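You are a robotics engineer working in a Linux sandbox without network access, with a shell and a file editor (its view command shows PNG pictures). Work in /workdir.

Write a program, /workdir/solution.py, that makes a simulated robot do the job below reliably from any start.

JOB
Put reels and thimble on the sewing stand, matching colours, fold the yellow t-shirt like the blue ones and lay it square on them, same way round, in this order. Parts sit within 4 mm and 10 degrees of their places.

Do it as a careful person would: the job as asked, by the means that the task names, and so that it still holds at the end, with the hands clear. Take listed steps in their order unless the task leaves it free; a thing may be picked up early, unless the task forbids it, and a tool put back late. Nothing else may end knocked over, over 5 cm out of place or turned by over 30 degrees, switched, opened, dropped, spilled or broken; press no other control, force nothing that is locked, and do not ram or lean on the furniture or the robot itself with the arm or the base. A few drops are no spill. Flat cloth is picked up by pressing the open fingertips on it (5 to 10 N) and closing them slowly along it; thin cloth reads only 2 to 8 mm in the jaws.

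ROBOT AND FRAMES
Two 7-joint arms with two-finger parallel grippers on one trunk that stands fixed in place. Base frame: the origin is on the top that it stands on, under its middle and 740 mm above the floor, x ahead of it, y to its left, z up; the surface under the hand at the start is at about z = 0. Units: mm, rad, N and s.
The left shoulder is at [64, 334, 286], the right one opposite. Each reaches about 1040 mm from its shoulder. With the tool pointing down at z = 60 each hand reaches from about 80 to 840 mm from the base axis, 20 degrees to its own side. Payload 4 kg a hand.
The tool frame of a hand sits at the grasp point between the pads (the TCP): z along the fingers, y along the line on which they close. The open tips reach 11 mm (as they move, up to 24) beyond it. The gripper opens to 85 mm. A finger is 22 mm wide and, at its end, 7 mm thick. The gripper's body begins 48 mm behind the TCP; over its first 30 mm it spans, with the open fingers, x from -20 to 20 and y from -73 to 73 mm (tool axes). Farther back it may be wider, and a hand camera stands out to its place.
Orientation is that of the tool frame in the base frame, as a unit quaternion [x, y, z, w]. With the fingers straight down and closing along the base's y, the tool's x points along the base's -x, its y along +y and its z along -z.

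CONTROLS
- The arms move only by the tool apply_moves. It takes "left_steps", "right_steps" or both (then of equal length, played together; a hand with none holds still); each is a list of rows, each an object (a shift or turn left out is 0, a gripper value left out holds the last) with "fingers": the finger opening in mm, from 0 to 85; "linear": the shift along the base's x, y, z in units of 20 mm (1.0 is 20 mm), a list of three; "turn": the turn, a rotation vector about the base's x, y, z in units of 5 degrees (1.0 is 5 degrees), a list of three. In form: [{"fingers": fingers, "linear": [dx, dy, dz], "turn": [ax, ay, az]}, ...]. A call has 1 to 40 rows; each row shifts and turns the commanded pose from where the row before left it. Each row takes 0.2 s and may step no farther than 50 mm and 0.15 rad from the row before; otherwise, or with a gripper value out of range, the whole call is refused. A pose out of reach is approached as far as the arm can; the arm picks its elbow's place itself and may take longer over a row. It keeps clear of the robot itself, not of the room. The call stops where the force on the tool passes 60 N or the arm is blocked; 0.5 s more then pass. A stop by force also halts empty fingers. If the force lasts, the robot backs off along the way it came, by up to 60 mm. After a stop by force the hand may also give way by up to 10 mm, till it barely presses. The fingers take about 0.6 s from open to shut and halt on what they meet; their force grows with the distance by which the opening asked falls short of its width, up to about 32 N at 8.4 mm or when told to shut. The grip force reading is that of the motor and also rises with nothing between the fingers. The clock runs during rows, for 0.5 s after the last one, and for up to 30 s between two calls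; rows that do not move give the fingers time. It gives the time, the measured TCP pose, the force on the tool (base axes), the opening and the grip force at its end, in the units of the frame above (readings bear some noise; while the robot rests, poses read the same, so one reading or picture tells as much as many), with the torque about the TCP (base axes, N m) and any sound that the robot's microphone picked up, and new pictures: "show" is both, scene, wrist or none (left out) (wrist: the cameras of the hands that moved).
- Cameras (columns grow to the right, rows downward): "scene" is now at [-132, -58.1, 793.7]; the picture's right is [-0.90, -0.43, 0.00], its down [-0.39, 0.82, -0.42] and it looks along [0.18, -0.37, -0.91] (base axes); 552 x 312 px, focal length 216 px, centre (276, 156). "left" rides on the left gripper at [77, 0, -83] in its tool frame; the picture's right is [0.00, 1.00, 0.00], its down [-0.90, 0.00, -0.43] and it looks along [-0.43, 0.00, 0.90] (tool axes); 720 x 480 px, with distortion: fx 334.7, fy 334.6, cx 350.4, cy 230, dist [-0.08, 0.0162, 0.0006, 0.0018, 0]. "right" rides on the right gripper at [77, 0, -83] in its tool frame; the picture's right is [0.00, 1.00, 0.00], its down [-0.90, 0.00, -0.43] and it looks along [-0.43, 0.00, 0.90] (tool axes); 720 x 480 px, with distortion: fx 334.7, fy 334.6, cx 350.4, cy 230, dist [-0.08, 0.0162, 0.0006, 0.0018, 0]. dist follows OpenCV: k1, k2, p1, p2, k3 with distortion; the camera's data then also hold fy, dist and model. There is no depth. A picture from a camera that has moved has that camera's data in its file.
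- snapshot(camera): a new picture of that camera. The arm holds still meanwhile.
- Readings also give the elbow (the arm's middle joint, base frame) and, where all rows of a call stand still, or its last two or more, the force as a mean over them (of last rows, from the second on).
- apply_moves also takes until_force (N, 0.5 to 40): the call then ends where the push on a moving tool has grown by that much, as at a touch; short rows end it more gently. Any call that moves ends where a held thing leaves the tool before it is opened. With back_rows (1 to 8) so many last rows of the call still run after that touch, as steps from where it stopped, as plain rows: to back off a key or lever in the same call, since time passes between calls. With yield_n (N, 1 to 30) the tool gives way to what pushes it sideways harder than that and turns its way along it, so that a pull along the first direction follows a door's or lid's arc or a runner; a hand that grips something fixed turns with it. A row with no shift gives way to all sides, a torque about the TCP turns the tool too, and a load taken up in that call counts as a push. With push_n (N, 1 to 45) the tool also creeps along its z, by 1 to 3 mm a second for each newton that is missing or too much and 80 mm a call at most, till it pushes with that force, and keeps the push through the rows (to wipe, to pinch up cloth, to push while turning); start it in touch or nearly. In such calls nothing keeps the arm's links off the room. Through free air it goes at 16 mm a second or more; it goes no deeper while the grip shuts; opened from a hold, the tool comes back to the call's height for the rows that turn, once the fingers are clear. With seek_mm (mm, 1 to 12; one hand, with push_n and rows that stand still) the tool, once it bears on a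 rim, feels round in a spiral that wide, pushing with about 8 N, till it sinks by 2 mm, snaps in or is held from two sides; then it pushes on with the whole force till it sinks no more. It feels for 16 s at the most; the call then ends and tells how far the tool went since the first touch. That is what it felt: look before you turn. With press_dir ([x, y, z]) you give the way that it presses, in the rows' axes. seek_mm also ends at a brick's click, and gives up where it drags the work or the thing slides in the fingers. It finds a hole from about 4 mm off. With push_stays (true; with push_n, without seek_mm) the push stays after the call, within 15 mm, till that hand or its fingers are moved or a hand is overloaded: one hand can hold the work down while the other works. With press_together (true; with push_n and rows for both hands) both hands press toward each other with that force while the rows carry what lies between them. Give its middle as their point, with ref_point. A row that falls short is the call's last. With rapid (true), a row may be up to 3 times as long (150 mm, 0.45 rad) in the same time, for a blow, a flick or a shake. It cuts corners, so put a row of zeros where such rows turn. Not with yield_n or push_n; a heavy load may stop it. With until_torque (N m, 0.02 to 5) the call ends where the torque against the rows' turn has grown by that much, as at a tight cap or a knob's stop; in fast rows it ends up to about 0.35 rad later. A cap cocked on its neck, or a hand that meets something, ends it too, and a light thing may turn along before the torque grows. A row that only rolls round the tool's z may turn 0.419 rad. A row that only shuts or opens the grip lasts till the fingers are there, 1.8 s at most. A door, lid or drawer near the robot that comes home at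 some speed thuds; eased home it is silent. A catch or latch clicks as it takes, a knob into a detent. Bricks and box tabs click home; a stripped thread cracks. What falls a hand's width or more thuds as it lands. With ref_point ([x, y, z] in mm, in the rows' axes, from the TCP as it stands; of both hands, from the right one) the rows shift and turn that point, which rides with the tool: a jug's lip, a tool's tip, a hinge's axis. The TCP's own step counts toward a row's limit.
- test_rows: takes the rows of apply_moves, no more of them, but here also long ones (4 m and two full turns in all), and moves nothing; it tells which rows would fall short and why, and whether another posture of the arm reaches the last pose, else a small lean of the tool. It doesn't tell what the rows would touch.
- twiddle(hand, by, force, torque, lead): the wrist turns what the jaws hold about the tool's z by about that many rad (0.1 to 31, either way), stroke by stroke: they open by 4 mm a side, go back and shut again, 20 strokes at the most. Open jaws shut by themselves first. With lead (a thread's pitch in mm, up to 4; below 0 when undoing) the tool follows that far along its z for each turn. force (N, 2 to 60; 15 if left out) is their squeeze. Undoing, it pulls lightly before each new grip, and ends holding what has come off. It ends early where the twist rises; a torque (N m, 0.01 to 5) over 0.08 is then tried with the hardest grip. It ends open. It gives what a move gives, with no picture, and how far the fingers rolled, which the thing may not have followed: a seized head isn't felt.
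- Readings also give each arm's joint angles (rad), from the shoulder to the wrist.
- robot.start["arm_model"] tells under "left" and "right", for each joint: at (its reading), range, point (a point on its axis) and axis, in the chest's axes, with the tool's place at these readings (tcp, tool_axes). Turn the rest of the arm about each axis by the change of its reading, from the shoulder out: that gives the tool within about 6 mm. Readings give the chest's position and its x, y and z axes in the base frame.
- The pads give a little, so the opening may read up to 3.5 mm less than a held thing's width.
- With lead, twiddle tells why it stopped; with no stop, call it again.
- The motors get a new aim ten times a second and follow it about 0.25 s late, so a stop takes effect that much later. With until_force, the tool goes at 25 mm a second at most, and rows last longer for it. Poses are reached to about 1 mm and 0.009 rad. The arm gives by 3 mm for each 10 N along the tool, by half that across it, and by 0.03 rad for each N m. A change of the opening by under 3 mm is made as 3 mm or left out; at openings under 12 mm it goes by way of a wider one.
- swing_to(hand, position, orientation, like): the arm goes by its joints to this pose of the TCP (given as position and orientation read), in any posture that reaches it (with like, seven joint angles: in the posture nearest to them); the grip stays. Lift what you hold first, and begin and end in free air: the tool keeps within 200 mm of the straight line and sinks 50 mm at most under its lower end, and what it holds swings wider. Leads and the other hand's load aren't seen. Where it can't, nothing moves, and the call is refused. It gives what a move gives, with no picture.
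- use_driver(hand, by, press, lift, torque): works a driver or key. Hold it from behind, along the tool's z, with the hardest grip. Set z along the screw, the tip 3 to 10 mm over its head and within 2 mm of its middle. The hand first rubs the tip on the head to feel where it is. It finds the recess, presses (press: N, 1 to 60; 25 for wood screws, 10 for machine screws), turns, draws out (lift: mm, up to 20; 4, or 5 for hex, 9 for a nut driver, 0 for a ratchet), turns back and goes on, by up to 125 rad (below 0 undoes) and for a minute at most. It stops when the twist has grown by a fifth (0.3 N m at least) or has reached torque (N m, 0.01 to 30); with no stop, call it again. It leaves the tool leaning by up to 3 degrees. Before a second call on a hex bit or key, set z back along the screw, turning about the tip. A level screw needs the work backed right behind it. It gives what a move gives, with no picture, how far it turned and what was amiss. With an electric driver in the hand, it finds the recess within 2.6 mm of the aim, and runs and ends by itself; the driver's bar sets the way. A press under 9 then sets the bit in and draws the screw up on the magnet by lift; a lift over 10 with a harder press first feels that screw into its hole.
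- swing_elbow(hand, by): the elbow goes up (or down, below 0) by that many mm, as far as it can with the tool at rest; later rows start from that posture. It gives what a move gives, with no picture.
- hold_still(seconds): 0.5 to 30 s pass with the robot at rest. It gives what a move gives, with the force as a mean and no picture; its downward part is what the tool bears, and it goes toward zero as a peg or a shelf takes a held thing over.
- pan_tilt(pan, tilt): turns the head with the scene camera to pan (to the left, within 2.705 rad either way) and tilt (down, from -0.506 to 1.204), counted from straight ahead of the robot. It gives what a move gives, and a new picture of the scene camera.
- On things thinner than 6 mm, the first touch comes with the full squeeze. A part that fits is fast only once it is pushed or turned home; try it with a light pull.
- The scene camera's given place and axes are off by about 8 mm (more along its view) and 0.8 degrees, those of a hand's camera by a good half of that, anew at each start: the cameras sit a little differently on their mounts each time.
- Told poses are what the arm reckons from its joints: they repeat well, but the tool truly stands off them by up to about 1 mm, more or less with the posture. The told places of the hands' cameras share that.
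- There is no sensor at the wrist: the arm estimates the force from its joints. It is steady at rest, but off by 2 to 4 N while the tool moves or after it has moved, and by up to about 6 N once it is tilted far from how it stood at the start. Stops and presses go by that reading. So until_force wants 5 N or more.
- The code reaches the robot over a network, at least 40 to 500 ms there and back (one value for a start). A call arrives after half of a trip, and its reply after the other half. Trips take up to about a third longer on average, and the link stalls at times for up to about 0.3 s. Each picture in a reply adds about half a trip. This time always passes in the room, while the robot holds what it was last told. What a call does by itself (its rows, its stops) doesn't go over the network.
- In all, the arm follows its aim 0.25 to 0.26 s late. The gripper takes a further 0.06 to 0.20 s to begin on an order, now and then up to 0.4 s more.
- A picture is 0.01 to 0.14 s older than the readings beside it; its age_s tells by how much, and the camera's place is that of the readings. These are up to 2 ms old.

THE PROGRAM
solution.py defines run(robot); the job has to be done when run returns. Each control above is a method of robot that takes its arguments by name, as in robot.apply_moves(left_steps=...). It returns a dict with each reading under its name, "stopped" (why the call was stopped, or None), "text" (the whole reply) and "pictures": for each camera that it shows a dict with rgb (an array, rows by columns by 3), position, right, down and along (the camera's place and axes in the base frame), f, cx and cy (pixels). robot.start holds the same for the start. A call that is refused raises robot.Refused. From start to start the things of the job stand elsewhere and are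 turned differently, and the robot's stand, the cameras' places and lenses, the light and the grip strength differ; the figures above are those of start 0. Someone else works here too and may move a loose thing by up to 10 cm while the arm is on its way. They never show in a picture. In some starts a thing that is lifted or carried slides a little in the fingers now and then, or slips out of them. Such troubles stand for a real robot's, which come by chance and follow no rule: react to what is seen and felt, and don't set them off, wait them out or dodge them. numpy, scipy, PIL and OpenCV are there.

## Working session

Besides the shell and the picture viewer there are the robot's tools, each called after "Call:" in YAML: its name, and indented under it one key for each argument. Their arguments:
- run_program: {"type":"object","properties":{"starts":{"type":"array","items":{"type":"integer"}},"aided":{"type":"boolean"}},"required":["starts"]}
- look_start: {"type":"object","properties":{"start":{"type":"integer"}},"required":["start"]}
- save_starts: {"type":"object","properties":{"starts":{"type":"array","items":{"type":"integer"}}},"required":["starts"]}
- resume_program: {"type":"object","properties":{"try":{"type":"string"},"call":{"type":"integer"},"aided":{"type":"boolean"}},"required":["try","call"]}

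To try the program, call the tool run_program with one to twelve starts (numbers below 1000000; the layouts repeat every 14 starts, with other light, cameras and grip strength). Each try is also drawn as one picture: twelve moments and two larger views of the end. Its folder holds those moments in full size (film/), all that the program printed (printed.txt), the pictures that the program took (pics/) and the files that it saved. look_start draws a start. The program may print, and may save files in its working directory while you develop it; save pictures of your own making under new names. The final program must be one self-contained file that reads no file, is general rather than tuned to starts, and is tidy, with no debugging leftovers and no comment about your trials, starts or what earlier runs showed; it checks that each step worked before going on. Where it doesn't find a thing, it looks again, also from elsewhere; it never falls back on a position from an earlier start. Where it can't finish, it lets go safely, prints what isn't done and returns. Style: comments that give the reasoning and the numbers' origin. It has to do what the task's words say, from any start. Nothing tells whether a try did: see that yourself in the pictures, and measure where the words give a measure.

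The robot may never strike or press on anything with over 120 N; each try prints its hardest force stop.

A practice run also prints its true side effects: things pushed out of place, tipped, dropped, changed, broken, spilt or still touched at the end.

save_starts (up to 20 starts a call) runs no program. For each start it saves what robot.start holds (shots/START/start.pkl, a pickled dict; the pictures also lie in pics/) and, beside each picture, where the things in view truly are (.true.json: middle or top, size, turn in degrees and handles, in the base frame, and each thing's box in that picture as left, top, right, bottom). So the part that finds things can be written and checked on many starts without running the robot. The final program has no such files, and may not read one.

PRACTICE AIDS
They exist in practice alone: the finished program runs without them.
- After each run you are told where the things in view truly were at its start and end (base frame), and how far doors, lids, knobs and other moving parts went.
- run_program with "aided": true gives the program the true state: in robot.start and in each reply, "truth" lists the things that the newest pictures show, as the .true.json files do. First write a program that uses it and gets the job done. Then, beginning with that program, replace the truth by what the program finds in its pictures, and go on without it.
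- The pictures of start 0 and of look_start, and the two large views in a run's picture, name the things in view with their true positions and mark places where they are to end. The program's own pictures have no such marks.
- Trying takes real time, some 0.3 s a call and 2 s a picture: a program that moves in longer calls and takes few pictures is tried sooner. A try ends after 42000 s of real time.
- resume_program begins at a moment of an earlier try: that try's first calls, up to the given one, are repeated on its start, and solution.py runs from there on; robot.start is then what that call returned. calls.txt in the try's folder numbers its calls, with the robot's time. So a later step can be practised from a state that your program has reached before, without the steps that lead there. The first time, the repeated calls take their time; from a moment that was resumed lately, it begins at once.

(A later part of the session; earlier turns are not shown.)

```bash
cd /workdir && python3 tools/seq.py 027 | cut -c1-2000; cat tools/seq.py | head -60; cat exp/c7.py; cat src/z_dev.py
```

```text
5 61  push |G s500h105 F-(190:66,165:14)c5.5a-0.7 441h25 H END=OK pat=size1.29 |G s558h105 F+(189:24,192:66) s382h105 |G s541h105 F-(184:65,185:47)c2.2a-0.4 422h25 H END=OK pat=OK push
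5 75 !!! push |G s526h105 F-(174:41,143:47) s511h105 s495h105 s527h105 F-(225:127,178:68)c1.7a-0.5 476h25 H END=OK pat=OK push
6 202  |G s431h25 s482h25 H END=OK pat=OK |G s461h25 s473h25 s462h25 s441h25 s446h25 s555h25 F+(186:66,204:71) s548h25 F-(201:47,194:69)c0.4a0.6 452h25 H END! |G s482h25 H s
7 77  |G s517h68 F-(194:67,148:57)c0.8a-0.7 415h68 H END=OK pat=size1.05 |G s483h68 F+(193:69,146:79) s508h68 F-(184:67,187:66)c0.5a1.0 407h68 H END=OK pat=OK |G s526h68 F-(146:70,190:65)c0.4a0.8 378h25 H END=OK pat=OK push
7 63  |G s475h105 s526h68 F-(194:71) s509h68 H! H! H! |G s446h105 s552h68 F+(187:47,181:65) s532h68 F-(188:62,197:66)c0.7a-0.6 465h68! |G s551h68 F+(192:67,145:86) s505h68 s558h68 F+(172:78,191:65) s487h68 H! H! |G s483h105 F-(189:66,164:68)c0.3a-1.3 385h68 H
8 92  |G s536h25 F+(165:35,196:66) s551h25 F-(189:69,174:76)c1.6a-0.8 403h25 H END=OK pat=OK |G s557h25 F-(195:68,184:71)c1.7a-0.7 405h25 H END=OK pat=size1.01 |G s546h25 F-(185:50,193:68)c1.0a0.7 482h25 s557h25 F-(198:61,187:68)c0.8a0.7 445h25 H END=OK pat
10 80  push |G s453h105 s547h105 F-(182:62) s512h105 H s494h105 F+(229:113,167:57) s543h105 F-(191:37,185:60)c2.5a0.4 441h25 H END=size1.49 |G s547h105 F+(192:66) s538h105 F-(189:40,238:106)c3.2a0.4 479h25 H END=OK pat=OK push
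10 94  push |G s551h105 F-(190:66) s517h105! s543h105 F+(194:67,170:52) s507h105 s505h105 F+(189:69) s529h105 F-(194:152,152:38)c1.2a-0.8 442h25 |G s535h105 F-(197:67) s505h105 H END=OK pat pat=size1.19 push
11 81 ! |G s557h105 F+(192:63,144:49) s560h105 F-(187:36,192:64)c0.9a0.6 458h25 H F+(193:65,190:74)c0.8a0.5 462h25 H F+(189:59,168:54)c1.0a0.5 393h25 H F+(192:67,172:54)c1.0a0.5 420h25 H |G s557h105 F+(151:43) s510h105 F-(186:63,146:52)c1.7a-0.7 440h25 H END=OK pat=OK push
11 95  |G s502h68 s554h105 F+(191:65,135:57) s552h105 F-(170:47,194:67)c0.8a0.7 423h25 H s545h105 F+(184:63,141:38) s490h68 s557h105 F-(143:41,189:71)c1.3a-0.6 364h25 H |G s484h68 H F-(180:58,193:63) s505h68 F-(148:23,180:81)c1.5a0.8 388h25 s
12 82  |G s531h25 s549h25 F+(163:54,187:70) s535h25 F-(185:64,181:66)c0.3a-0.3 422h25 H F+(172:65,181:63)c1.0a-0.7 385h25 H END=OK pat=OK |G s551h25 F+(191:67,186:61) s524h25 H s539h25 F+(177:74,189:70) s505h25 F-(188:65,184:62)c0.1a-0.3 419h25 H END=OK pat=size1.0 push
13 83  |G s497h25 s487h25 F+(196:67,167:78) s494h25 H END=OK pat=OK |G s520h25 H END=OK pat=OK |G s517h25 H END=OK pat=OK push
import sys, re, glob
for d in sorted(glob.glob(f'/workdir/runs/{sys.argv[1]}_start*'), key=lambda d: int(d.split('start')[-1]) % 14):
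    n = int(d.split('start')[-1])
    if sys.argv[2:] and str(n) not in sys.argv[2:]: continue
    o = []
    for l in open(d + '/log.txt'):
        w = l.split()
        if not w: continue
        if w[0] == 'STAGE': o.append(' ' + {'grab': '|G', 'spread': 's', 'flatten': 'F', 'halve': 'H', 'finish': 'END', 'push': 'push', 'pat': 'pat', 'unflip': 'U'}.get(w[1], w[1]))
        elif w[0] == 'LENGTH': o.append(w[1])
        elif w[0] == 'CUFFS': o.append('+-'[w[1] == '-1'] + '(' + ','.join(str(abs(int(x))) + ':' + y for x, y in re.findall(r'\[(-?\d+), -?(\d+)\]', l)) + ')')
        elif w[0] == 'SITE': o.append('h' + l.split('[')[-1].split()[2].rstrip('.'))
        elif w[0] == 'CHOSEN' and len(w) == 3: o.append(f'c{w[1]}a{float(w[2]):.1f} ')
        elif w[0] == 'TROUBLE': o.append('!')
        elif w[0] == 'NEAT': v = eval(l.split('NEAT')[1]); k = max(v, key=v.get); o.append('=OK' if v[k] < 1 else f'={k[:5]}{v[k]}')
    print(n % 14, n, ''.join(o))

_run = run
def run(robot):
    LIMIT[0] = SECONDS
    n = int(os.getcwd().split('start')[-1]); k = STARTS.index(n); last = ['heap']; cycle = [0]; out = []
    def wrap_(cls, name):
        def deco(g): f = getattr(cls, name); setattr(cls, name, lambda *a, **kw: g(f, *a, **kw))
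        return deco
    @wrap_(Eyes, '__init__')
    def _(f, s, *a): globals()['EYES'] = s; f(s, *a)
    @wrap_(Sewing, 'run')
    def _(f, s, **kw): r = f(s, **kw); out.append(r); return r
    for name in [n for n in ('grab', 'spread', 'flatten', 'halve', 'finish', 'push', 'pat') if hasattr(Folding, n)]:
        @wrap_(Folding, name)
        def _(f, *a, name=name, **kw):
            log('   STAGE', name, round(time.time() - T0)); last[0] = name; out.append(name[:2] + str(round((time.time() - T0) / 60)))
            try: return f(*a, **kw)
            except Trouble as e: last[0] = 'after'; out.append('!' + str(e)[:40]); raise
    @wrap_(Folding, 'look')
    def _(f, s):
        SPY.tag = last[0]; SPY.extra['brink'] = s.brink
        try: return f(s)
        finally: SPY.tag = ''; SPY.shirt()
    @wrap_(Folding, 'neat')
    def _(f, s, leeway):
        SPY.tag = 'end'; r = f(s, leeway); t = SPY.shirt(); SPY.tag = 'aside'; out.append(('NEAT' if r else 'untidy') + (str(round(t['top_z'])) if t else ''))
        if leeway == s.leeway or not r:
            with suppress(Trouble):
                for a in ASIDES: s.scene.look_at(placed((0, -95, 55), s.pile), 0.8, 300, [a])
            s.leeway *= not r
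            r = r and (not AGAIN or n % 14 in (5, 10) or time.time() - T0 > SECONDS - 2400) or n % 14 in (5, 10) and time.time() - T0 > SECONDS - 3300
        SPY.tag = ''; return r
    try: _run(Spy(robot))
    except TimeUp: out.append('TimeUp')
    except Exception: out.append(traceback.format_exc()[-500:])
    finally: print(k, round(SPY.t), round(time.time() - T0), *out)
SECONDS, AGAIN, ASIDES = 9000, True, ()
STARTS = [61, 75, 80, 94, 81, 95, 63, 77, 92, 202, 82, 83]


# ================= development only
import os, time, json, builtins, pickle, traceback
np.set_printoptions(precision=1, suppress=True, linewidth=160)
_LOG = []
def log(*a):
    if not os.path.exists('.link'): return builtins.print(*a)
    if not _LOG: _LOG.append(open('log.txt', 'w'))
    builtins.print(*a, file=_LOG[0], flush=True)
T0 = time.time(); LIMIT = [1e9]
class TimeUp(BaseException): pass
class Spy:
    def __init__(s, robot):
        s._r = robot; s.start = robot.start; s.Refused = robot.Refused; s.n = 0; s.k = 0; s.truth = {}; s.t = robot.start.get('time_s', 0); s.tag = ''; s.st = {}; s.extra = {}
        if 'left_position' not in s.start: s.start = dict(s.start, **{k: v for k, v in robot.hold_still(seconds=0.5).items() if k != 'pictures'})
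        if 'arm_model' not in s.start: s.start = dict(s.start, arm_model=ARM_MODEL)
        s.note(s.start); globals()['SPY'] = s
    def note(s, r):
        s.st.update({k: v for k, v in r.items() if k.startswith(('left_', 'right_', 'head'))})
        for t in r.get('truth', []):
            if t['name'] == 'folded blue t-shirt' and t['centre'][2] < 20: continue
            s.truth[t['name']] = t
    def shirt(s):
        t = s.truth.get('yellow t-shirt')
        if t: log('   SHIRT', np.int_(t['own_corners']).tolist(), np.int_(t['neck']).tolist(), t['lies_open'], t['top_z'])
        return t
    def __getattr__(s, name):
        def f(**kw):
            t = time.time(); s.n += 1
            if t - T0 > LIMIT[0]: raise TimeUp()
            try: r = getattr(s._r, name)(**kw)
            except s.Refused as e:
                log(f'#{s.n} {name} REFUSED', e); raise
            s.note(r); who = [f.name for f in traceback.extract_stack()[:-1] if f.name not in ('call', 'play', 'move', 'shift', 'grip', 'snap', 'travel', 'look', '<listcomp>', '<dictcomp>', '<lambda>')][-1]
            hs = [h for h in HANDS if h + '_steps' in kw or kw.get('hand') == h]
            extra = [l[:170] for l in r['text'].split('\n') if not l.startswith(('time_s', 'left_', 'right_', 'chest', 'head', 'taken', 'stopped')) and 'joints allow' not in l]
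            if 'time_s' in r:
                n = len(kw.get(hs[0] + '_steps', [])) if hs else ''
                log(f"#{s.n} {who}{'' if name == 'apply_moves' else ':' + name} {n} t{r['time_s']:.0f} +{r['time_s'] - s.t:.1f} r{time.time() - t:.0f}",
                    *[f"{h[0]}:{np.round(r[h + '_position']).astype(int).tolist()} w{r[h + '_grip_width']} F{r[h + '_ft_force']} q{np.round(r[h + '_joint angles'], 1).tolist()}".replace(', ', ',') for h in hs],
                    (r['stopped'] or '').replace('the force on the tool changed by as much as was asked', 'TOUCH').split('; the commanded')[0][:150], extra or '')
                s.t = r['time_s']
            for cam, pic in r['pictures'].items():
                s.k += 1; nm = f'v{s.k:03d}_{cam}_{s.tag or who}'
                cv2.imwrite(nm + '.png', pic['rgb'][..., ::-1]); log(f'#{s.n} pic', nm)
                json.dump(dict(cam={k: (v.tolist() if hasattr(v, 'tolist') else v) for k, v in pic.items() if k != 'rgb'}, truth=s.truth, call=s.n, st=s.st, **s.extra, **({'fix': {h: EYES.fix[h].tolist() for h in HANDS}} if 'EYES' in globals() else {})), open(nm + '.json', 'w'))
            return r
        return f
ARM_MODEL = {'left': {'at': [0.83671, 0.64839, 0.11659, 0.72867, -0.07138, 1.76732, 2.38377], 'range': [[-3.05433, 3.05433], [-2.19911, 2.19911], [-3.05433, 3.05433], [0.03491, 2.53073], [-3.05433, 3.05433], [-2.04204, 2.04204], [-3.05433, 3.05433]], 'point': [[60.0, 330.0, -128.3], [64.0, 333.6, 0.0], [153.8, 243.5, 167.7], [234.6, 144.5, 335.0], [378.8, -0.6, 375.2], [454.2, -72.2, 395.9], [454.1, -72.3, 228.4]], 'axis': [[0.0, 0.0, -1.0], [0.7425, 0.6699, 0.0], [0.4045, -0.4484, 0.7971], [0.6754, 0.7341, 0.0702], [0.7124, -0.6741, 0.1952], [0.6872, 0.7264, 0.0002], [0.0001, 0.0002, -1.0]], 'slides': [False, False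, False, False, False, False, False], 'tcp': [454.1, -72.2, 86.4], 'tool_axes': [[-1.0, -0.0001, -0.0001], [-0.0001, 1.0, 0.0002], [0.0001, 0.0002, -1.0]]}, 'right': {'at': [-1.35577, 0.4105, 0.31556, 1.40848, -0.12531, 1.34355, -1.46398], 'range': [[-3.05433, 3.05433], [-2.19911, 2.19911], [-3.05433, 3.05433], [0.03491, 2.53073], [-3.05433, 3.05433], [-2.04204, 2.04204], [-3.05433, 3.05433]], 'point': [[60.0, -330.0, -128.3], [54.7, -331.1, 0.0], [66.4, -414.5, 192.9], [90.6, -497.0, 385.1], [75.7, -699.4, 337.1], [65.1, -802.1, 313.2], [64.9, -801.9, 145.7]], 'axis': [[0.0, 0.0, 1.0], [0.977, 0.2133, 0.0], [-0.0851, 0.3899, -0.9169], [0.9895, -0.0752, -0.1238], [0.1019, 0.9688, 0.2261], [0.9946, -0.1041, -0.0022], [0.0021, -0.001, 1.0]], 'slides': [False, False, False, False, False, False, False], 'tcp': [64.6, -801.8, 3.7], 'tool_axes': [[-1.0, -0.0025, 0.0021], [-0.0025, 1.0, 0.001], [-0.0021, 0.001, -1.0]]}}
def PEEK(tag):
    if os.path.exists('.link'):
        old, SPY.tag = SPY.tag, tag; SPY.snapshot(camera='scene'); SPY.tag = old; SPY.shirt()
```

```bash
cd /workdir && cat src/b_motion.py
```

```text
# ---------------------------------------------------------------- the arms

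TIP = 24.0          # shut fingertips reach this far beyond the TCP (data sheet)
BITE = 17.0         # pinched cloth sits this far beyond the TCP, just inside the tips

# A waypoint: the point `reach` mm along the fingers goes to p.  R is the wished
# orientation; `firm` weighs it about the tool's x, y and z, so that a hand that
# is far out or close to its own base may lean where the step allows it.
# On the way there the wrist may `unwind` from its stop by a whole turn.
Key = namedtuple("Key", "p R fingers firm reach unwind", defaults=(None, None, (1, 1, 1), 0.0, True))
EXACT = (40, 40, 40)


def finger_reach(opening):
    """How far the tips stand beyond the TCP: they swing on an arc, from 24 mm shut to 11 mm open."""
    return TIP - 13.0 * (opening / 85.0) ** 2.5


def on_mast(z):
    """The middle of the head's mast, which leans back by 1 in 5 (measured in pictures)."""
    return (12 - 0.2 * z) * X + z * UP


class Arm:
    """Kinematics from robot.start["arm_model"], with balls for the arm's bulk."""

    # (link, height in the upright arm above the shoulder, radius), sized from pictures of the arm
    LINK_BALLS = ((1, 105, 50), (1, 210, 48), (2, 315, 48), (2, 421, 58),
                  (3, 525, 46), (3, 630, 42), (4, 735, 48), (5, 810, 42))
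    # (x, y, z in the tool frame, radius): flange, its sensor head, gripper body,
    # knuckles, hand camera and, last, the fingers
    TOOL_BALLS = ((0, 0, -165, 44), (55, 25, -165, 24), (55, -25, -165, 24), (-35, 0, -125, 30),
                  (0, 0, -100, 42), (0, 42, -62, 24), (0, -42, -62, 24), (82, 0, -93, 28),
                  (0, 0, -25, 24), (0, 0, 8, 15))

    def __init__(self, hand, model, chest):
        self.side = SIDE[hand]
        self.limits = np.array(model["range"], float)
        self.rest = np.array(model["at"], float)
        self.points = np.array(model["point"]) + chest
        self.cross = np.array([np.cross(np.eye(3), a) for a in unit(model["axis"])])
        self.tcp = np.array(model["tcp"]) + chest
        self.axes = Rot.from_matrix(np.array(model["tool_axes"]).T).as_matrix()
        self.shoulder = at(self.points[0], self.points[1, 2])
        R, t = (a[0] for a in self._links(np.zeros((1, 7))))
        self.link = np.array([b[0] for b in self.LINK_BALLS] + [6] * len(self.TOOL_BALLS))
        self.radius = np.array([b[-1] for b in self.LINK_BALLS + self.TOOL_BALLS], float)
        # The room kept from the other arm: the robot's own guard stops two links 22 mm apart, two hands 5 mm apart.
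        self.berth = self.radius + np.where(self.link < 6, 32, 14)
        self.centres = np.array([R[k].T @ (self.shoulder + h * UP - t[k]) for k, h, _ in self.LINK_BALLS]
                                + [self.tcp + self.axes @ b[:3] for b in self.TOOL_BALLS])

    def _links(self, Q):
        angle = (Q - self.rest)[:, :, None, None]
        R = np.eye(3) + np.sin(angle) * self.cross + (1 - np.cos(angle)) * (self.cross @ self.cross)
        t = self.points[..., None] - R @ self.points[..., None]
        for k in range(1, 7):
            t[:, k] = R[:, k - 1] @ t[:, k] + t[:, k - 1]
            R[:, k] = R[:, k - 1] @ R[:, k]
        return R, t[..., 0]

    def poses(self, Q):
        """TCP, tool axes and ball centres for each row of joint angles."""
        R, t = self._links(Q)
        balls = (R[:, self.link] @ self.centres[..., None])[..., 0] + t[:, self.link]
        return R[:, 6] @ self.tcp + t[:, 6], R[:, 6] @ self.axes, balls

    def pose(self, q):
        return tuple(a[0] for a in self.poses(q[None]))

    def elbow_up(self, tcp, R):
        """Closed-form posture with the elbow on top; it ignores the links' 12 mm offsets."""
        upper, fore, hand = (norm(a - b) for a, b in ((self.points[3], self.points[1]),
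                                                      (self.points[5], self.points[3]),
                                                      (self.tcp, self.points[5])))
        wrist = tcp - hand * R[:, 2] - self.shoulder
        bend = np.arccos(np.clip((wrist @ wrist - upper ** 2 - fore ** 2) / (2 * upper * fore), -0.8, 0.9))
        lift = (np.arctan2(norm(wrist[:2]), wrist[2])
                - np.arctan2(fore * np.sin(bend), upper + fore * np.cos(bend)))
        W = turn(Y, -lift - bend) @ turn(UP, -bearing(wrist)) @ R * (-1, -1, 1)
        q = vec(-self.side * bearing(wrist), lift, 0, bend, self.side * np.arctan2(W[1, 2], W[0, 2]),
                np.arccos(np.clip(W[2, 2], -1, 1)), self.side * np.arctan2(W[2, 1], -W[2, 0]))
        return np.clip(q, *self.limits.T)


class Room:
    """What the arms keep off: the top, upright cylinders on it, and walls."""

    def __init__(self, arms):
        # x, y, radius, height: the foot of the head's mast with its bracket, and the arms' feet
        self.fixed = [(-40, 0, 35, 120), (25, 0, 45, 120)] + [(*a.shoulder[:2], 55, 340) for a in arms]
        self.things = {}
        self.low, self.high = vec(-2000, -2000), vec(2000, 2000)

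    def gap(self, points, without=None):
        posts = np.array(self.fixed + [c for name, group in self.things.items() if name != without for c in group], float)
        out = norm(points[..., None, :2] - posts[:, :2]) - posts[:, 2]
        over = points[..., None, 2] - posts[:, 3]
        gap = np.hypot(np.maximum(out, 0), np.maximum(over, 0)) + np.minimum(np.maximum(out, over), 0)
        walls = np.minimum(points[..., :2] - self.low, self.high - points[..., :2])
        return np.minimum(np.minimum(gap.min(-1), walls.min(-1)), norm(points - on_mast(points[..., 2:])) - 28)


class Body:
    """The robot's newest readings, and moves through waypoints for one hand or both."""

    CLEARANCE = 14.0
    # Kept from each joint's ends, because the robot places the elbow a little
    # differently from this model.  The upper arm stays off the vertical, the
    # elbow off the stretched arm, and the wrist bends one way only.
    SPARE = np.array([(0.3, 0.3), (2.42, 0.3), (0.5, 0.5), (0.35, 0.1), (0.3, 0.3), (2.4, 0.1), (0.2, 0.2)])

    def __init__(self, robot):
        self.robot = robot
        self.state = dict(robot.start)
        chest = vec(*self.state["chest position"])
        self.arm = {h: Arm(h, self.state["arm_model"][h], chest) for h in HANDS}
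        self.room = Room(self.arm.values())
        self.jammed, self.missed = set(), {h: [] for h in HANDS}

    def call(self, control, **arguments):
        try:
            reply = getattr(self.robot, control)(**arguments)
        except self.robot.Refused as refusal:
            raise Trouble(f"{control} was refused: {refusal}") from None
        self.state.update(reply)
        return reply

    def position(self, hand, reach=0.0):
        return vec(*self.state[hand + "_position"]) + reach * self.axes(hand)[:, 2]

    def axes(self, hand):
        return Rot.from_quat(self.state[hand + "_orientation"]).as_matrix()

    def joints(self, hand):
        return vec(*self.state[hand + "_joint angles"])

    def opening(self, hand):
        return self.state[hand + "_grip_width"]

    def force(self, hand):
        return vec(*self.state[hand + "_ft_force"])

    def _strain(self, hand, Q, key, other):
        """Weighted misfits of the postures Q for a waypoint; `other` holds the other arm's balls."""
        arm = self.arm[hand]
        tcp, R, balls = arm.poses(Q)
        twist = Rot.from_matrix(key.R.T @ R).as_rotvec()
        low, high = arm.limits[:, 0] + self.SPARE[:, 0], arm.limits[:, 1] - self.SPARE[:, 1]
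        gap = self.room.gap(balls)
        gap[:, :-2] = np.minimum(gap[:, :-2], balls[:, :-2, 2] + 6)
        gap[:, [0, -2, -1]] = np.inf  # the arm is joined to its foot, and the fingers are meant to touch
        tool = slice(len(arm.LINK_BALLS), None)
        own = norm(balls[:, tool, None] - balls[:, None, :3]) - arm.radius[:3]
        gap[:, tool] = np.minimum(gap[:, tool], own.min(-1))
        crowding = [np.maximum(self.CLEARANCE + arm.radius - gap, 0)]
        if other is not None:
            apart = (norm(balls[:, :, None] - other) - arm.berth).min(-1)
            crowding.append(np.maximum(arm.berth - apart, 0))
        return np.hstack([0.5 * (tcp + key.reach * R[:, :, 2] - key.p), twist * key.firm,
                          30 * (np.maximum(Q - high, 0) + np.minimum(Q - low, 0)),
                          1.5 * Q[:, 2:3] * (0.25 + np.abs(np.sin(Q[:, 1:2]))), 0.12 * np.hstack(crowding)])

    def _settle(self, hand, q, key, other, rounds):
        """Damped Gauss-Newton steps on the strain; gives the posture and its cost."""
        probe = np.vstack([np.zeros(7), 1e-4 * np.eye(7)])
        shares = vec(0, 0.1, 0.3, 0.6, 1)[:, None]
        for _ in range(rounds):
            strain = self._strain(hand, q + probe, key, other)
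            slope = (strain[1:] - strain[0]) / 1e-4
            step = -np.linalg.solve(slope @ slope.T + 0.02 * np.eye(7), slope @ strain[0])
            trials = q + shares * step * min(1, 0.4 / (np.abs(step).max() + 1e-9))
            # The position weighs so much that each trial is first pulled back onto it.
            tcp, R, _ = self.arm[hand].poses(trials)
            aim = strain[0, :3] + (trials - q) @ slope[:, :3]
            trials += (aim - 0.5 * (tcp + key.reach * R[:, :, 2] - key.p)) @ np.linalg.pinv(slope[:, :3], 0.02)
            costs = (self._strain(hand, trials, key, other) ** 2).sum(1)
            q, cost = trials[costs.argmin()], costs.min()
            if costs[0] - cost < 1e-4:
                break
        return q, cost

    def posture(self, hand, key, near=None, other=None, rounds=20):
        """The best posture for a waypoint and its cost: about the square of the lean it needs, in rad."""
        seeds = [self.arm[hand].elbow_up(key.p - key.reach * key.R[:, 2], key.R)]
        if near is not None and np.abs(near - seeds[0]).max() > 0.7:
            seeds = [near] + seeds * bool(key.unwind or np.abs(near - seeds[0]).max() < np.pi)
        found = [self._settle(hand, q, key, other, rounds) for q in seeds]
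        travel = [0 if near is None else 0.01 * norm(q - near) ** 2 for q, _ in found]
        return found[np.argmin([cost + way for (_, cost), way in zip(found, travel)])]

    def balls(self, hand, q=None):
        return self.arm[hand].pose(self.joints(hand) if q is None else q)[2]

    def _postures(self, starts, keys):
        """Postures of both arms at a waypoint for each hand that moves, and what they cost."""
        ends, costs = dict(starts), {}
        for h in keys:
            ends[h] = self.posture(h, keys[h], starts[h])[0]
        if len(keys) == 2:  # each arm gives way by half
            ends = {h: (q + self._settle(h, q, keys[h], self.balls(OTHER[h], ends[OTHER[h]]), 4)[0]) / 2 for h, q in ends.items()}
        for h in list(keys) * len(keys):
            ends[h], costs[h] = self._settle(h, ends[h], keys[h], self.balls(OTHER[h], ends[OTHER[h]]), 6)
        return ends, sum(costs.values())

    def effort(self, ways, bound=np.inf):
        """How awkward a plan is, up to a bound."""
        postures, total = {h: self.joints(h) for h in HANDS}, 0.0
        for keys in zip(*ways.values()):
            if total > bound:
                break
            ends, cost = self._postures(postures, dict(zip(ways, keys)))
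            travel = max(np.abs(ends[h] - postures[h]).max() for h in ways)
            total += cost + 0.01 * travel ** 2 + 0.003 * sum(ends[h][6] ** 2 for h in ways)
            postures = ends
        return total

    def _leg(self, starts, keys, step):
        """Postures, row by row, on the straight way from the postures `starts` to a waypoint for each hand."""
        ends = self._postures(starts, keys)[0]
        ways, count = {}, 1
        for h, key in keys.items():
            tcp, R, _ = self.arm[h].pose(starts[h])
            p, spin = tcp + key.reach * R[:, 2], turn_between(R, self.arm[h].pose(ends[h])[1])
            # The shortest turn may run the wrist into its stop; then the joints show the way.
            halfway = self.arm[h].pose((starts[h] + ends[h]) / 2)[1]
            by_joints = norm(turn_between(turn(spin, norm(spin) / 2) @ R, halfway)) > 0.5
            ways[h] = p, R, spin, by_joints
            angle = np.abs(ends[h] - starts[h]).max() if by_joints else norm(spin)
            count = int(max(count, np.ceil(norm(key.p - p) / step), np.ceil(angle / 0.13)))
        now, track = dict(starts), []
        for done in range(count):
            share = (done + 1) / count
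            for h, (p, R, spin, by_joints) in ways.items():
                wish = (self.arm[h].pose(starts[h] + share * (ends[h] - starts[h]))[1] if by_joints
                        else turn(spin, share * norm(spin)) @ R)
                key = keys[h]._replace(p=p + share * (keys[h].p - p), R=wish, firm=np.maximum(keys[h].firm, 3))
                now[h] = self._settle(h, now[h] + (ends[h] - now[h]) / (count - done), key,
                                      self.balls(OTHER[h], now[OTHER[h]]), 3)[0]
            track.append(dict(now))
        return track

    def rows(self, ways, step=45.0):
        """Rows for apply_moves that take each hand through its list of waypoints."""
        postures = {h: self.joints(h) for h in HANDS}
        last = {h: (self.position(h), self.axes(h)) for h in ways}
        rows = {h: [] for h in ways}
        for keys in zip(*ways.values()):
            keys = {h: k if k.R is not None else k._replace(R=last[h][1]) for h, k in zip(ways, keys)}
            origin = {h: last[h][0] + k.reach * last[h][1][:, 2] for h, k in keys.items()}
            track = self._leg(postures, keys, step)
            for index, postures in enumerate(track):
                steps = {}
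                for h, key in keys.items():
                    R = self.arm[h].pose(postures[h])[1]
                    if index == len(track) - 1 and norm(turn_between(R, key.R)) < 0.01:
                        R = key.R
                    tcp = origin[h] + (index + 1) / len(track) * (key.p - origin[h]) - key.reach * R[:, 2]
                    steps[h] = tcp - last[h][0], turn_between(last[h][1], R)
                    last[h] = tcp, R
                # A row may step 50 mm and 0.15 rad, in units of 20 mm and 5 degrees.
                parts = int(max(max(norm(s) / 49.5, norm(w) / 0.149) for s, w in steps.values())) + 1
                for h, (shift, spin) in steps.items():
                    row = {"linear": (shift / parts / 20).tolist(), "turn": (np.degrees(spin) / parts / 5).tolist()}
                    if keys[h].fingers is not None:
                        row["fingers"] = float(keys[h].fingers)
                    rows[h] += [row] * parts
        return rows

    def play(self, rows, show="none", **options):
        """Runs rows, at most 40 or about 70 degrees of turning to a call; a stop not asked for is a trouble.
        The reply lists under "short" the hands that fell behind, which ends the rows too."""
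        count = len(next(iter(rows.values())))
        turning = max(sum(norm(row.get("turn", [0])) for row in r) for r in rows.values())
        for some in np.array_split(np.arange(count), max(-(-count // 40), round(turning / 14))):
            for hand in rows if turning > 1 else ():
                self.raise_elbow(hand)
            aims = {h: self.position(h) + 20 * sum(vec(*r[k].get("linear", [0])) for k in some) for h, r in rows.items()}
            reply = self.call("apply_moves", **{h + "_steps": [r[k] for k in some] for h, r in rows.items()},
                              show=show if some[-1] == count - 1 else "none", **options)
            short = [h for h in rows if norm(self.position(h) - aims[h]) > 25]
            if reply["stopped"]:
                self.jammed.update(h for h in rows if "blocked" in reply["stopped"])
                if "until_force" not in options and "push_n" not in options:
                    raise Trouble(reply["stopped"])
            if reply["stopped"] or short:
                break
        return {**reply, "short": short}

    def raise_elbow(self, hand, limit=0.42):
        """Turns of the tool swing the elbow sideways, while the plans count on it being within 10 cm of the top."""
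        q = self.joints(hand)
        if abs(q[2]) * (0.25 + abs(np.sin(q[1]))) > limit:
            self.call("swing_elbow", hand=hand, by=150)
            q = self.joints(hand)
            if q[1] < 0 and abs(q[2]) > 1.2:
                self.jammed.add(hand)
                raise Trouble(f"the {hand} elbow went up on the far side of its shoulder")

    def move(self, ways, step=45.0, **options):
        """Takes each hand through its waypoints.  If one falls behind, an elbow may be in its way."""
        ways = {h: [way] if isinstance(way, Key) else way for h, way in ways.items()}
        for elbows in ((), HANDS):
            for hand in elbows:
                self.raise_elbow(hand, 0.12)
            reply = self.play(self.rows(ways, step), **options)
            if not reply["short"]:
                return reply
        for hand in reply["short"]:
            self.jammed.add(hand)
            self.missed[hand].append(ways[hand][-1].p)
        raise Trouble(f"the {hand} hand did not get where it should")

    def _snags(self, hand, way):
        """How deep the arm would cut into a margin of 6 mm around anything, row by row."""
        arm, postures, depths = self.arm[hand], {h: self.joints(h) for h in HANDS}, []
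        other = self.balls(OTHER[hand])
        for key in way:
            for postures in self._leg(postures, {hand: key}, 45.0):
                balls = self.balls(hand, postures[hand])
                gap = np.minimum(self.room.gap(balls), (norm(balls[:, None] - other) - arm.berth).min(1))
                # The robot's own guard stops a hand some 35 mm sooner at the foot of its arm.
                foot = norm(balls[:, :2] - arm.shoulder[:2]) - 90 + np.maximum(balls[:, 2] - 340, 0)
                gap[len(arm.LINK_BALLS):] = np.minimum(gap, foot)[len(arm.LINK_BALLS):]
                cramped = 0.05 * max(230 - norm(balls[-1, :2] - arm.shoulder[:2]), 0)  # the arm is folded up tight there
                depths.append(np.maximum(arm.radius + 6 - gap, 0)[1:].max() + cramped)
        return depths

    def travel(self, hand, *keys, **options):
        """A move that goes round whatever stands in the straight way to its first waypoint."""
        here, goal = self.position(hand), keys[0].p
        halfway = self.arm[hand].pose((self.joints(hand) + self.posture(hand, keys[0])[0]) / 2)
        aside, best = unit(np.cross(UP, goal - here)), ([], self._snags(hand, keys[:1]))
        vias = [at(halfway[0], max(here[2], goal[2])), at(halfway[0], 380)]
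        for via in vias + [(here + goal) / 2 + d * aside + 40 * UP for d in (110, -110, 240, -240)]:
            if any(best[1]):
                detour = [Key(via, halfway[1], keys[0].fingers)]
                best = min(best, (detour, self._snags(hand, detour + [keys[0]])), key=lambda way: sum(way[1]))
        if max(best[1]) > max(best[1][0], min(best[1][-1], 35), 16):  # the balls are 10 mm bulkier than the arm
            self.missed[hand].append(keys[-1].p)
            raise Trouble(f"there is no free way for the {hand} hand")
        return self.move({hand: best[0] + list(keys)}, **options)

    def rest(self, hand, outward=0.1, reach=450, height=380):
        way = toward(SIDE[hand] * outward)
        return Key(at(self.arm[hand].shoulder + reach * way, height), tool_axes(-UP, way))

    def make_way(self, hand, keys):
        """Takes the other arm out of the room that this one needs at these waypoints."""
        other, radius = OTHER[hand], self.arm[hand].radius
        needed = np.array([self.balls(hand, self.posture(hand, key)[0]) for key in keys])

        def gap(q):
            return (norm(needed[:, :, None] - self.balls(other, q)) - radius - radius[:, None]).min()

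        if gap(None) < 110:
            rests = [self.rest(other, a, *place) for a in (-0.3, 0.1, 0.5, 0.9) for place in ((300, 450), (450, 380))]
            costs = [cost + max(130 - gap(q), 0) / 100 + 0.01 * norm(q - self.joints(other))
                     for q, cost in (self.posture(other, rest, other=self.balls(hand)) for rest in rests)]
            self.travel(other, rests[np.argmin(costs)])

    def unjam(self):
        """Brings an arm that rows could not move on back to rest by its joints."""
        while self.jammed:
            hand = self.jammed.pop()
            rest = self.rest(hand)
            for _ in range(3):
                away = 26 * UP + sum(20 * unit(at(self.position(hand) - p))
                                     for p in (self.arm[hand].shoulder, self.position(OTHER[hand])))
                self.call("apply_moves", **{hand + "_steps": [{"linear": (away / 20).tolist()}] * 2})
                with suppress(Trouble):
                    self.call("swing_to", hand=hand, position=rest.p.tolist(), like=self.posture(hand, rest)[0].tolist(),
                              orientation=Rot.from_matrix(rest.R).as_quat().tolist())
                    break

    def persist(self, step):
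        """Does a step, and does it anew after a trouble."""
        for _ in range(3):
            self.unjam()
            with suppress(Trouble):
                return step()
        raise Trouble("the arms do not get free")

    def shift(self, shifts, step=45.0, fingers=None, **options):
        """A straight move of each hand by its own vector, without a turn."""
        count = int(max(norm(s) for s in shifts.values()) / step) + 1
        grip = {} if fingers is None else {"fingers": float(fingers)}
        return self.play({h: [{"linear": (s / count / 20).tolist(), **grip}] * count
                          for h, s in shifts.items()}, **options)

    def grip(self, hands, *openings):
        """Takes the fingers through the openings given, a row for each."""
        return self.play({h: [{"fingers": float(w)} for w in openings] for h in hands})
```

```bash
cd /workdir && cat tools/pairs.py /tmp/hv.py tools/ends.py; python3 tools/pairs.py 027 halve bad; python3 /tmp/hv.py 027 | cut -c1-220
```

```text
"""pairs.py run stage ok|bad|all [starts]: looks before and after each such stage"""
import sys; B = sys.argv[1:]
exec(open('/workdir/tools/before.py').read().split("if __name__ ==")[0])
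T = []; cell = float(os.environ.get('CELL', 2.6))
for d in dirs(B[0], B[3:]):
    G = groups(d, LOOKS + ('unflip',)); S = stages(d)
    for (name, n), (nxt, m) in zip(S, S[1:]):
        if name == B[1] and (B[2] == 'all' or (nxt == {'halve': 'finish', 'flatten': 'halve'}.get(name)) == (B[2] == 'ok')):
            for k in (n, m):
                g = [g for g in G if g[0][3]['call'] <= k][-1]; T.append(tile(g, f"{d.split('start')[1]} {g[0][2]} #{g[0][3]['call']}", (250, 280), cell))
grid(T, int(os.environ.get('COLS', 8)))
import sys; B = sys.argv[1:]
exec(open('/workdir/tools/before.py').read().split("if __name__ ==")[0])
rows=[]; T=[]
for d in dirs(B[0], []):
    S = stages(d); J = [(f, json.load(open(f))) for f in sorted(glob.glob(d + '/v*.json'))]; L = open(d + '/log.txt').read().split('\n'); G = groups(d, LOOKS)
    for (prev,_),(name, n), (nxt, m) in zip(S, S[1:], S[2:]):
        if name != 'halve': continue
        pre = [j for f, j in J if j['call'] <= n][-1]['truth']['yellow t-shirt']
        hang = [j for f, j in J if n < j['call'] <= m and 'hang' in f]
        pl = [l for l in L if l[:1] == '#' and n < int(l[1:].split()[0]) <= m and ' pinch 12' in l and ' l:' in l and ' r:' in l]
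        if not hang or not pl: continue
        l = pl[-1]; P = [vec(*eval(x)) for x in re.findall(r'[lr]:(\[[^\]]*\])', l)]; w = re.findall(r' w([\d.]+)', l); N = vec(*pre['neck'])
        H=[vec(*p) for p in pre['own_corners'][:2]]; v=unit(at(P[0]-P[1])); u=np.cross(UP,v); u*=np.sign(u@(P[0]-H[0]))
        t = hang[0]['truth']['yellow t-shirt']; z0=hang[0]['st']['left_position'][2]-17
        ok=nxt=='finish'
        rows.append((ok,f"{d[-3:]} {n} {prev[:2]} {'ok ' if ok else 'BAD'} {w} hem {np.int_([u@(P[0]-h) for h in H])} neck {round(u@(N-P[0]))} cuffs {np.int_([u@(vec(*c)-P[0]) for c in pre['own_corners'][2:]])} | hang {np.int_([p[2]-z0 for p in t['own_corners']+[t['neck']]])}"))
        if not ok and prev=='flatten':
            g = [g for g in G if g[0][3]['call'] <= n][-1]; V=[getview(r) for r in g]
            p,im=picture(V,(P[0]+P[1])/2+40*u,vec(150,250),1.25,6); im=im[::-1].copy()
            for q in P:
                for s in (1,-1):
                    c=p.cells(np.array([q+s*a*u+b*v for a,b in((16,11),(23,11),(23,-11),(16,-11))])); c[:,1]=len(im)-c[:,1]; cv2.polylines(im,[np.int32(c)],True,(255,0,0))
            T.append(text(im,f'{d[-2:]} {n}'))
for r in sorted(rows): print(r[1])
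grid(T,6)
"""ends.py run starts... : the last fold from above (with the pile's outline) and from the side"""
import sys; A = sys.argv[1:]
exec(open('/workdir/tools/ortho.py').read().split("if __name__")[0]); T = []
for s in A[1:]:
    for r in replay(f'/workdir/runs/{A[0]}_start{s}'):
        if r[2] not in os.environ.get('TAGS', 'end,aside').split(',') or r[1] == 'scene': continue
        v = getview(r); t = r[3]['truth']['folded blue t-shirt']; c = vec(*t['centre'][:2], 55); yaw = np.radians(t['yaw'])
        if r[2] == 'aside': T.append(cv2.resize(zoom(v, c, half=190, k=1, label=s), (380, 380))); continue
        P = placed(combinations(np.arange(160, -160, -1), np.arange(-130, 130), [58])[:, [1, 0, 2]].reshape(320, 260, 3), (*c[:2], yaw))
        im = np.uint8(np.clip(sample(v.rgb, v.project(P)) * 150 / np.median(v.rgb[np.abs(v.colour).max(2) < .1]), 0, 255))
        cv2.rectangle(im, (130 - 91, 160 - 110), (130 + 91, 160 + 110), (255, 0, 0)); y = r[3]['truth'].get('yellow t-shirt', {})
        T.append(text(im, f"{s} #{r[3]['call']} top {y.get('top_z')}"))
grid(T, int(os.environ.get('COLS', 3)))
202 371 sp BAD ['3.6', '4.0'] hem [200 212] neck 23 cuffs [84 75] | hang [-198 -214 -124 -131 -197]
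t80 167 sp BAD ['3.1', '3.5'] hem [217 193] neck -15 cuffs [16 35] | hang [-204 -194 -138  -71  -11]
t81 146 fl BAD ['2.3', '2.6'] hem [168 216] neck 27 cuffs [ 11 113] | hang [-211 -211 -139 -151 -218]
t81 175 fl BAD ['3.3', '2.6'] hem [164 135] neck 171 cuffs [125 134] | hang [-206 -198 -138 -151 -220]
t81 205 fl BAD ['3.6', '2.3'] hem [ 87 150] neck 200 cuffs [129  91] | hang [-197 -204 -146 -143 -214]
t81 233 fl BAD ['3.6', '2.3'] hem [ 77 134] neck 204 cuffs [125 106] | hang [-195 -195 -146 -141 -214]
t82 155 fl BAD ['3.1', '4.0'] hem [215 213] neck 45 cuffs [ 91 110] | hang [-202 -212 -121 -131 -212]
t82 272 sp BAD ['3.1', '3.6'] hem [213 212] neck -10 cuffs [40 74] | hang [-201 -204  -94 -139  -91]
t95 165 fl BAD ['2.5', '3.6'] hem [131 215] neck 26 cuffs [ 5 95] | hang [-198 -225 -159 -125 -194]
t95 261 fl BAD ['2.5', '3.6'] hem [168 177] neck 55 cuffs [74 47] | hang [-203 -198 -148 -151 -221]
t95 305 sp BAD ['3.6', '2.9'] hem [213 214] neck 101 cuffs [69 76] | hang [-206 -207 -146 -143 -208]
202 115 sp ok  ['4.4', '2.0'] hem [212 220] neck -14 cuffs [102  54] | hang [-213 -217 -137 -130 -207]
202 321 fl ok  ['2.4', '3.2'] hem [221 217] neck 7 cuffs [46 94] | hang [-211 -219 -146 -132 -201]
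t61 122 fl ok  ['2.9', '4.0'] hem [156 171] neck 32 cuffs [ 90 102] | hang [-204 -203 -119 -142 -208]
t61 275 fl ok  ['2.9', '3.6'] hem [160 183] neck 32 cuffs [83 23] | hang [-201 -201 -111 -146 -203]
t75 224 fl ok  ['2.9', '3.5'] hem [145 214] neck 5 cuffs [21 63] | hang [-198 -197 -118 -151 -202]
t77 114 fl ok  ['3.2', '3.2'] hem [217 213] neck 27 cuffs [ 91 113] | hang [-203 -213 -120 -137 -183]
t77 241 fl ok  ['3.2', '2.8'] hem [213 211] neck 20 cuffs [103  89] | hang [-187 -219 -132 -131 -205]
t77 345 fl ok  ['3.2', '3.2'] hem [221 218] neck 56 cuffs [122  77] | hang [-216 -217 -126 -114 -198]
t80 239 fl ok  ['2.8', '3.8'] hem [179 155] neck 40 cuffs [ 34 101] | hang [-200 -192 -142 -117 -209]
t80 341 fl ok  ['3.1', '2.8'] hem [137 199] neck 28 cuffs [120  50] | hang [-203 -204 -130 -133 -190]
t81 311 fl ok  ['3.3', '2.6'] hem [161 184] neck 36 cuffs [86 98] | hang [-212 -204 -135 -126 -226]
t82 178 fl ok  ['2.9', '3.1'] hem [220 214] neck 201 cuffs [101 122] | hang [-205 -203 -125 -141 -204]
t82 334 fl ok  ['4.0', '3.6'] hem [203 215] neck 68 cuffs [78 98] | hang [-196 -209 -117 -129 -209]
t83 137 sp ok  ['4.0', '3.6'] hem [225 214] neck 15 cuffs [67 34] | hang [-222 -217 -133 -137 -196]
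t83 206 sp ok  ['3.6', '3.6'] hem [216 213] neck 33 cuffs [117 122] | hang [-206 -210 -149 -147 -210]
t83 277 sp ok  ['2.7', '4.0'] hem [218 220] neck 96 cuffs [108 116] | hang [-206 -226 -129 -148 -209]
t92 143 fl ok  ['2.4', '3.2'] hem [181 216] neck 46 cuffs [90 89] | hang [-200 -219 -134 -144 -222]
t92 242 fl ok  ['3.6', '2.8'] hem [184 213] neck 51 cuffs [118 103] | hang [-198 -206 -152 -149 -224]
t92 369 fl ok  ['2.0', '2.8'] hem [216 216] neck 7 cuffs [29 72] | hang [-209 -214 -143 -124 -218]
t94 301 sp ok  ['4.1', '3.6'] hem [215 190] neck -7 cuffs [20 45] | hang [-204 -200 -123 -136 -200]
```

```bash
cd /workdir && COLS=6 CELL=2.2 python3 tools/pairs.py 027 halve all 81 95 82
```

```text
(no output)
```

View /workdir/pics/m.png

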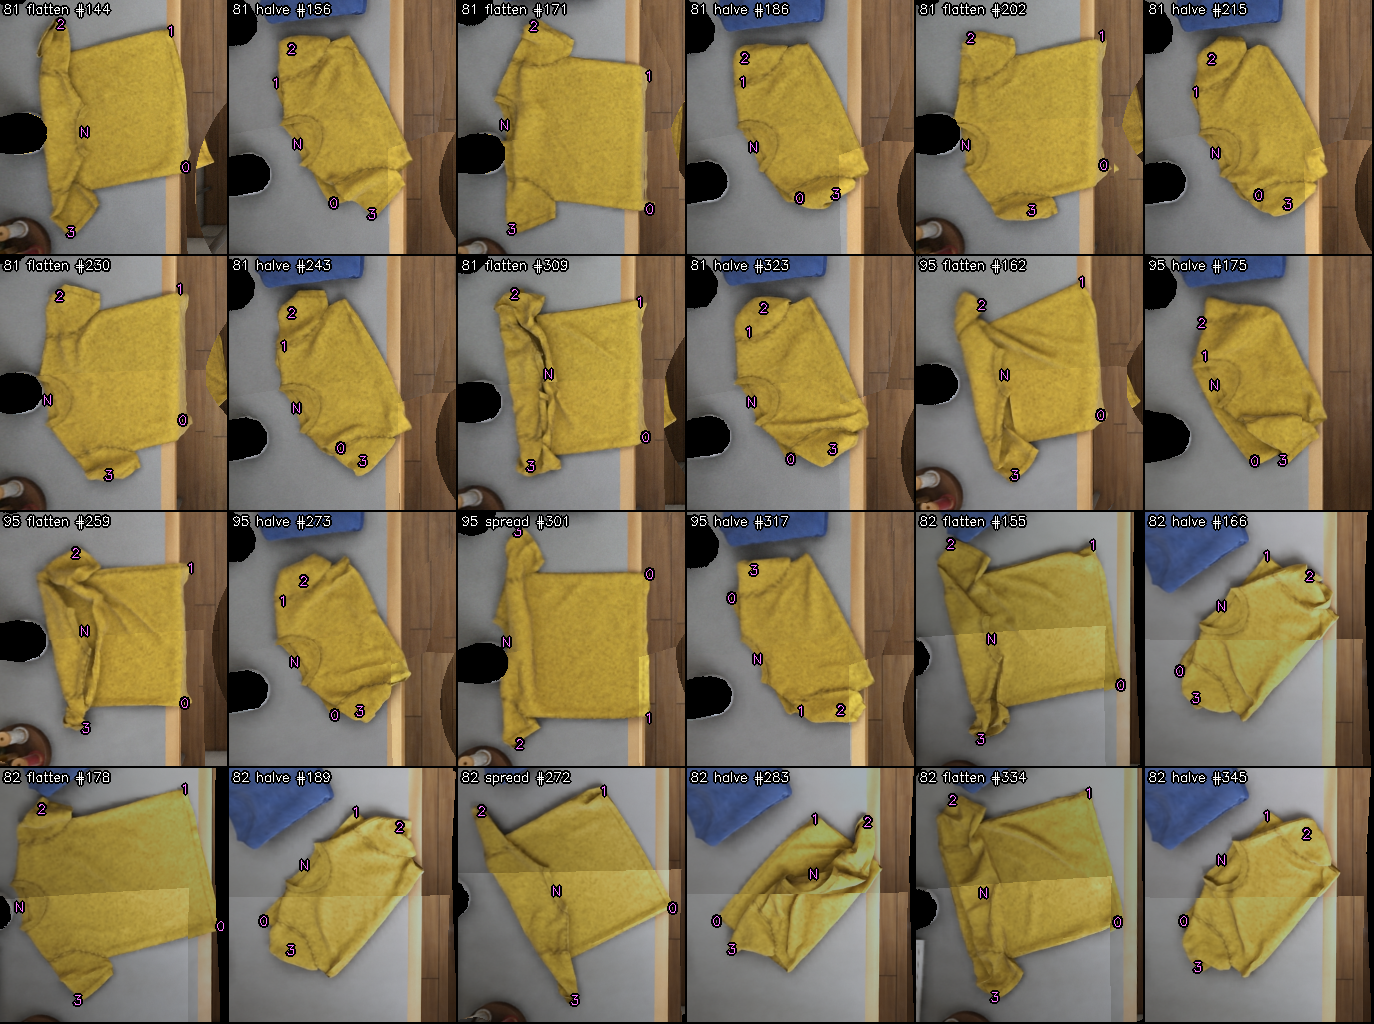

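```bash
cd /workdir && for s in 81 95 82 61 75 80 94 77 92 202 83; do echo == $s; grep -h "HALVED" runs/027_start$s/log.txt | awk '($3>170 && $3<250 && $4<25)' | cut -c1-80; done
```

```text
== 81
   HALVED 0.62 215.0 6.0 0.023 10.5
   HALVED 0.54 217.0 5.0 0.021 13.5
   HALVED 0.53 217.0 8.0 0.023 1.5
   HALVED 0.38 247.0 19.0
   HALVED 0.68 221.0 4.0 0.04 3.0
== 95
   HALVED 0.58 231.0 5.0
   HALVED 0.45 220.0 16.0
   HALVED 0.42 223.0 10.0
   HALVED 0.35 202.0 18.0
   HALVED 0.67 208.0 5.0 0.006 -10.5
== 82
   HALVED 0.34 210.0 14.0
   HALVED 0.67 202.0 12.0
   HALVED 0.81 209.0 7.0 0.039 -7.5
   HALVED 0.53 232.0 16.0
   HALVED 0.78 201.0 16.0
   HALVED 0.26 209.0 19.0
   HALVED 0.72 212.0 8.0 0.034 6.0
== 61
   HALVED 0.34 194.0 17.0
   HALVED 0.84 217.0 3.0 0.042 -4.5
   HALVED 0.75 212.0 3.0 0.043 -9.0
== 75
   HALVED 0.51 173.0 15.0
   HALVED 0.77 205.0 4.0 0.036 -1.5
== 80
   HALVED 0.73 203.0 10.0 0.003 -19.5
   HALVED 0.8 219.0 6.0 0.052 6.0
   HALVED 0.38 220.0 13.0
   HALVED 0.84 206.0 2.0 0.046 13.5
== 94
   HALVED 0.44 196.0 15.0
   HALVED 0.45 182.0 15.0
   HALVED 0.73 209.0 2.0 0.044 -1.5
== 77
   HALVED 0.78 208.0 2.0 0.038 3.0
   HALVED 0.86 211.0 2.0 0.023 10.5
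   HALVED 0.75 209.0 3.0 0.035 18.0
== 92
   HALVED 0.43 230.0 15.0
   HALVED 0.78 218.0 6.0 0.046 7.5
   HALVED 0.8 219.0 2.0 0.047 6.0
   HALVED 0.83 219.0 3.0 0.041 13.5
== 202
   HALVED 0.7 217.0 1.0 0.032 12.0
   HALVED 0.42 173.0 17.0
   HALVED 0.46 219.0 11.0
   HALVED 0.44 209.0 18.0
   HALVED 0.45 243.0 16.0
   HALVED 0.83 211.0 2.0 0.037 9.0
   HALVED 0.67 220.0 3.0 0.015 -15.0
== 83
   HALVED 0.73 235.0 1.0
   HALVED 0.33 222.0 16.0
   HALVED 0.88 216.0 3.0 0.033 -7.5
   HALVED 0.85 208.0 2.0 0.042 -4.5
   HALVED 0.83 210.0 3.0 0.045 13.5
```

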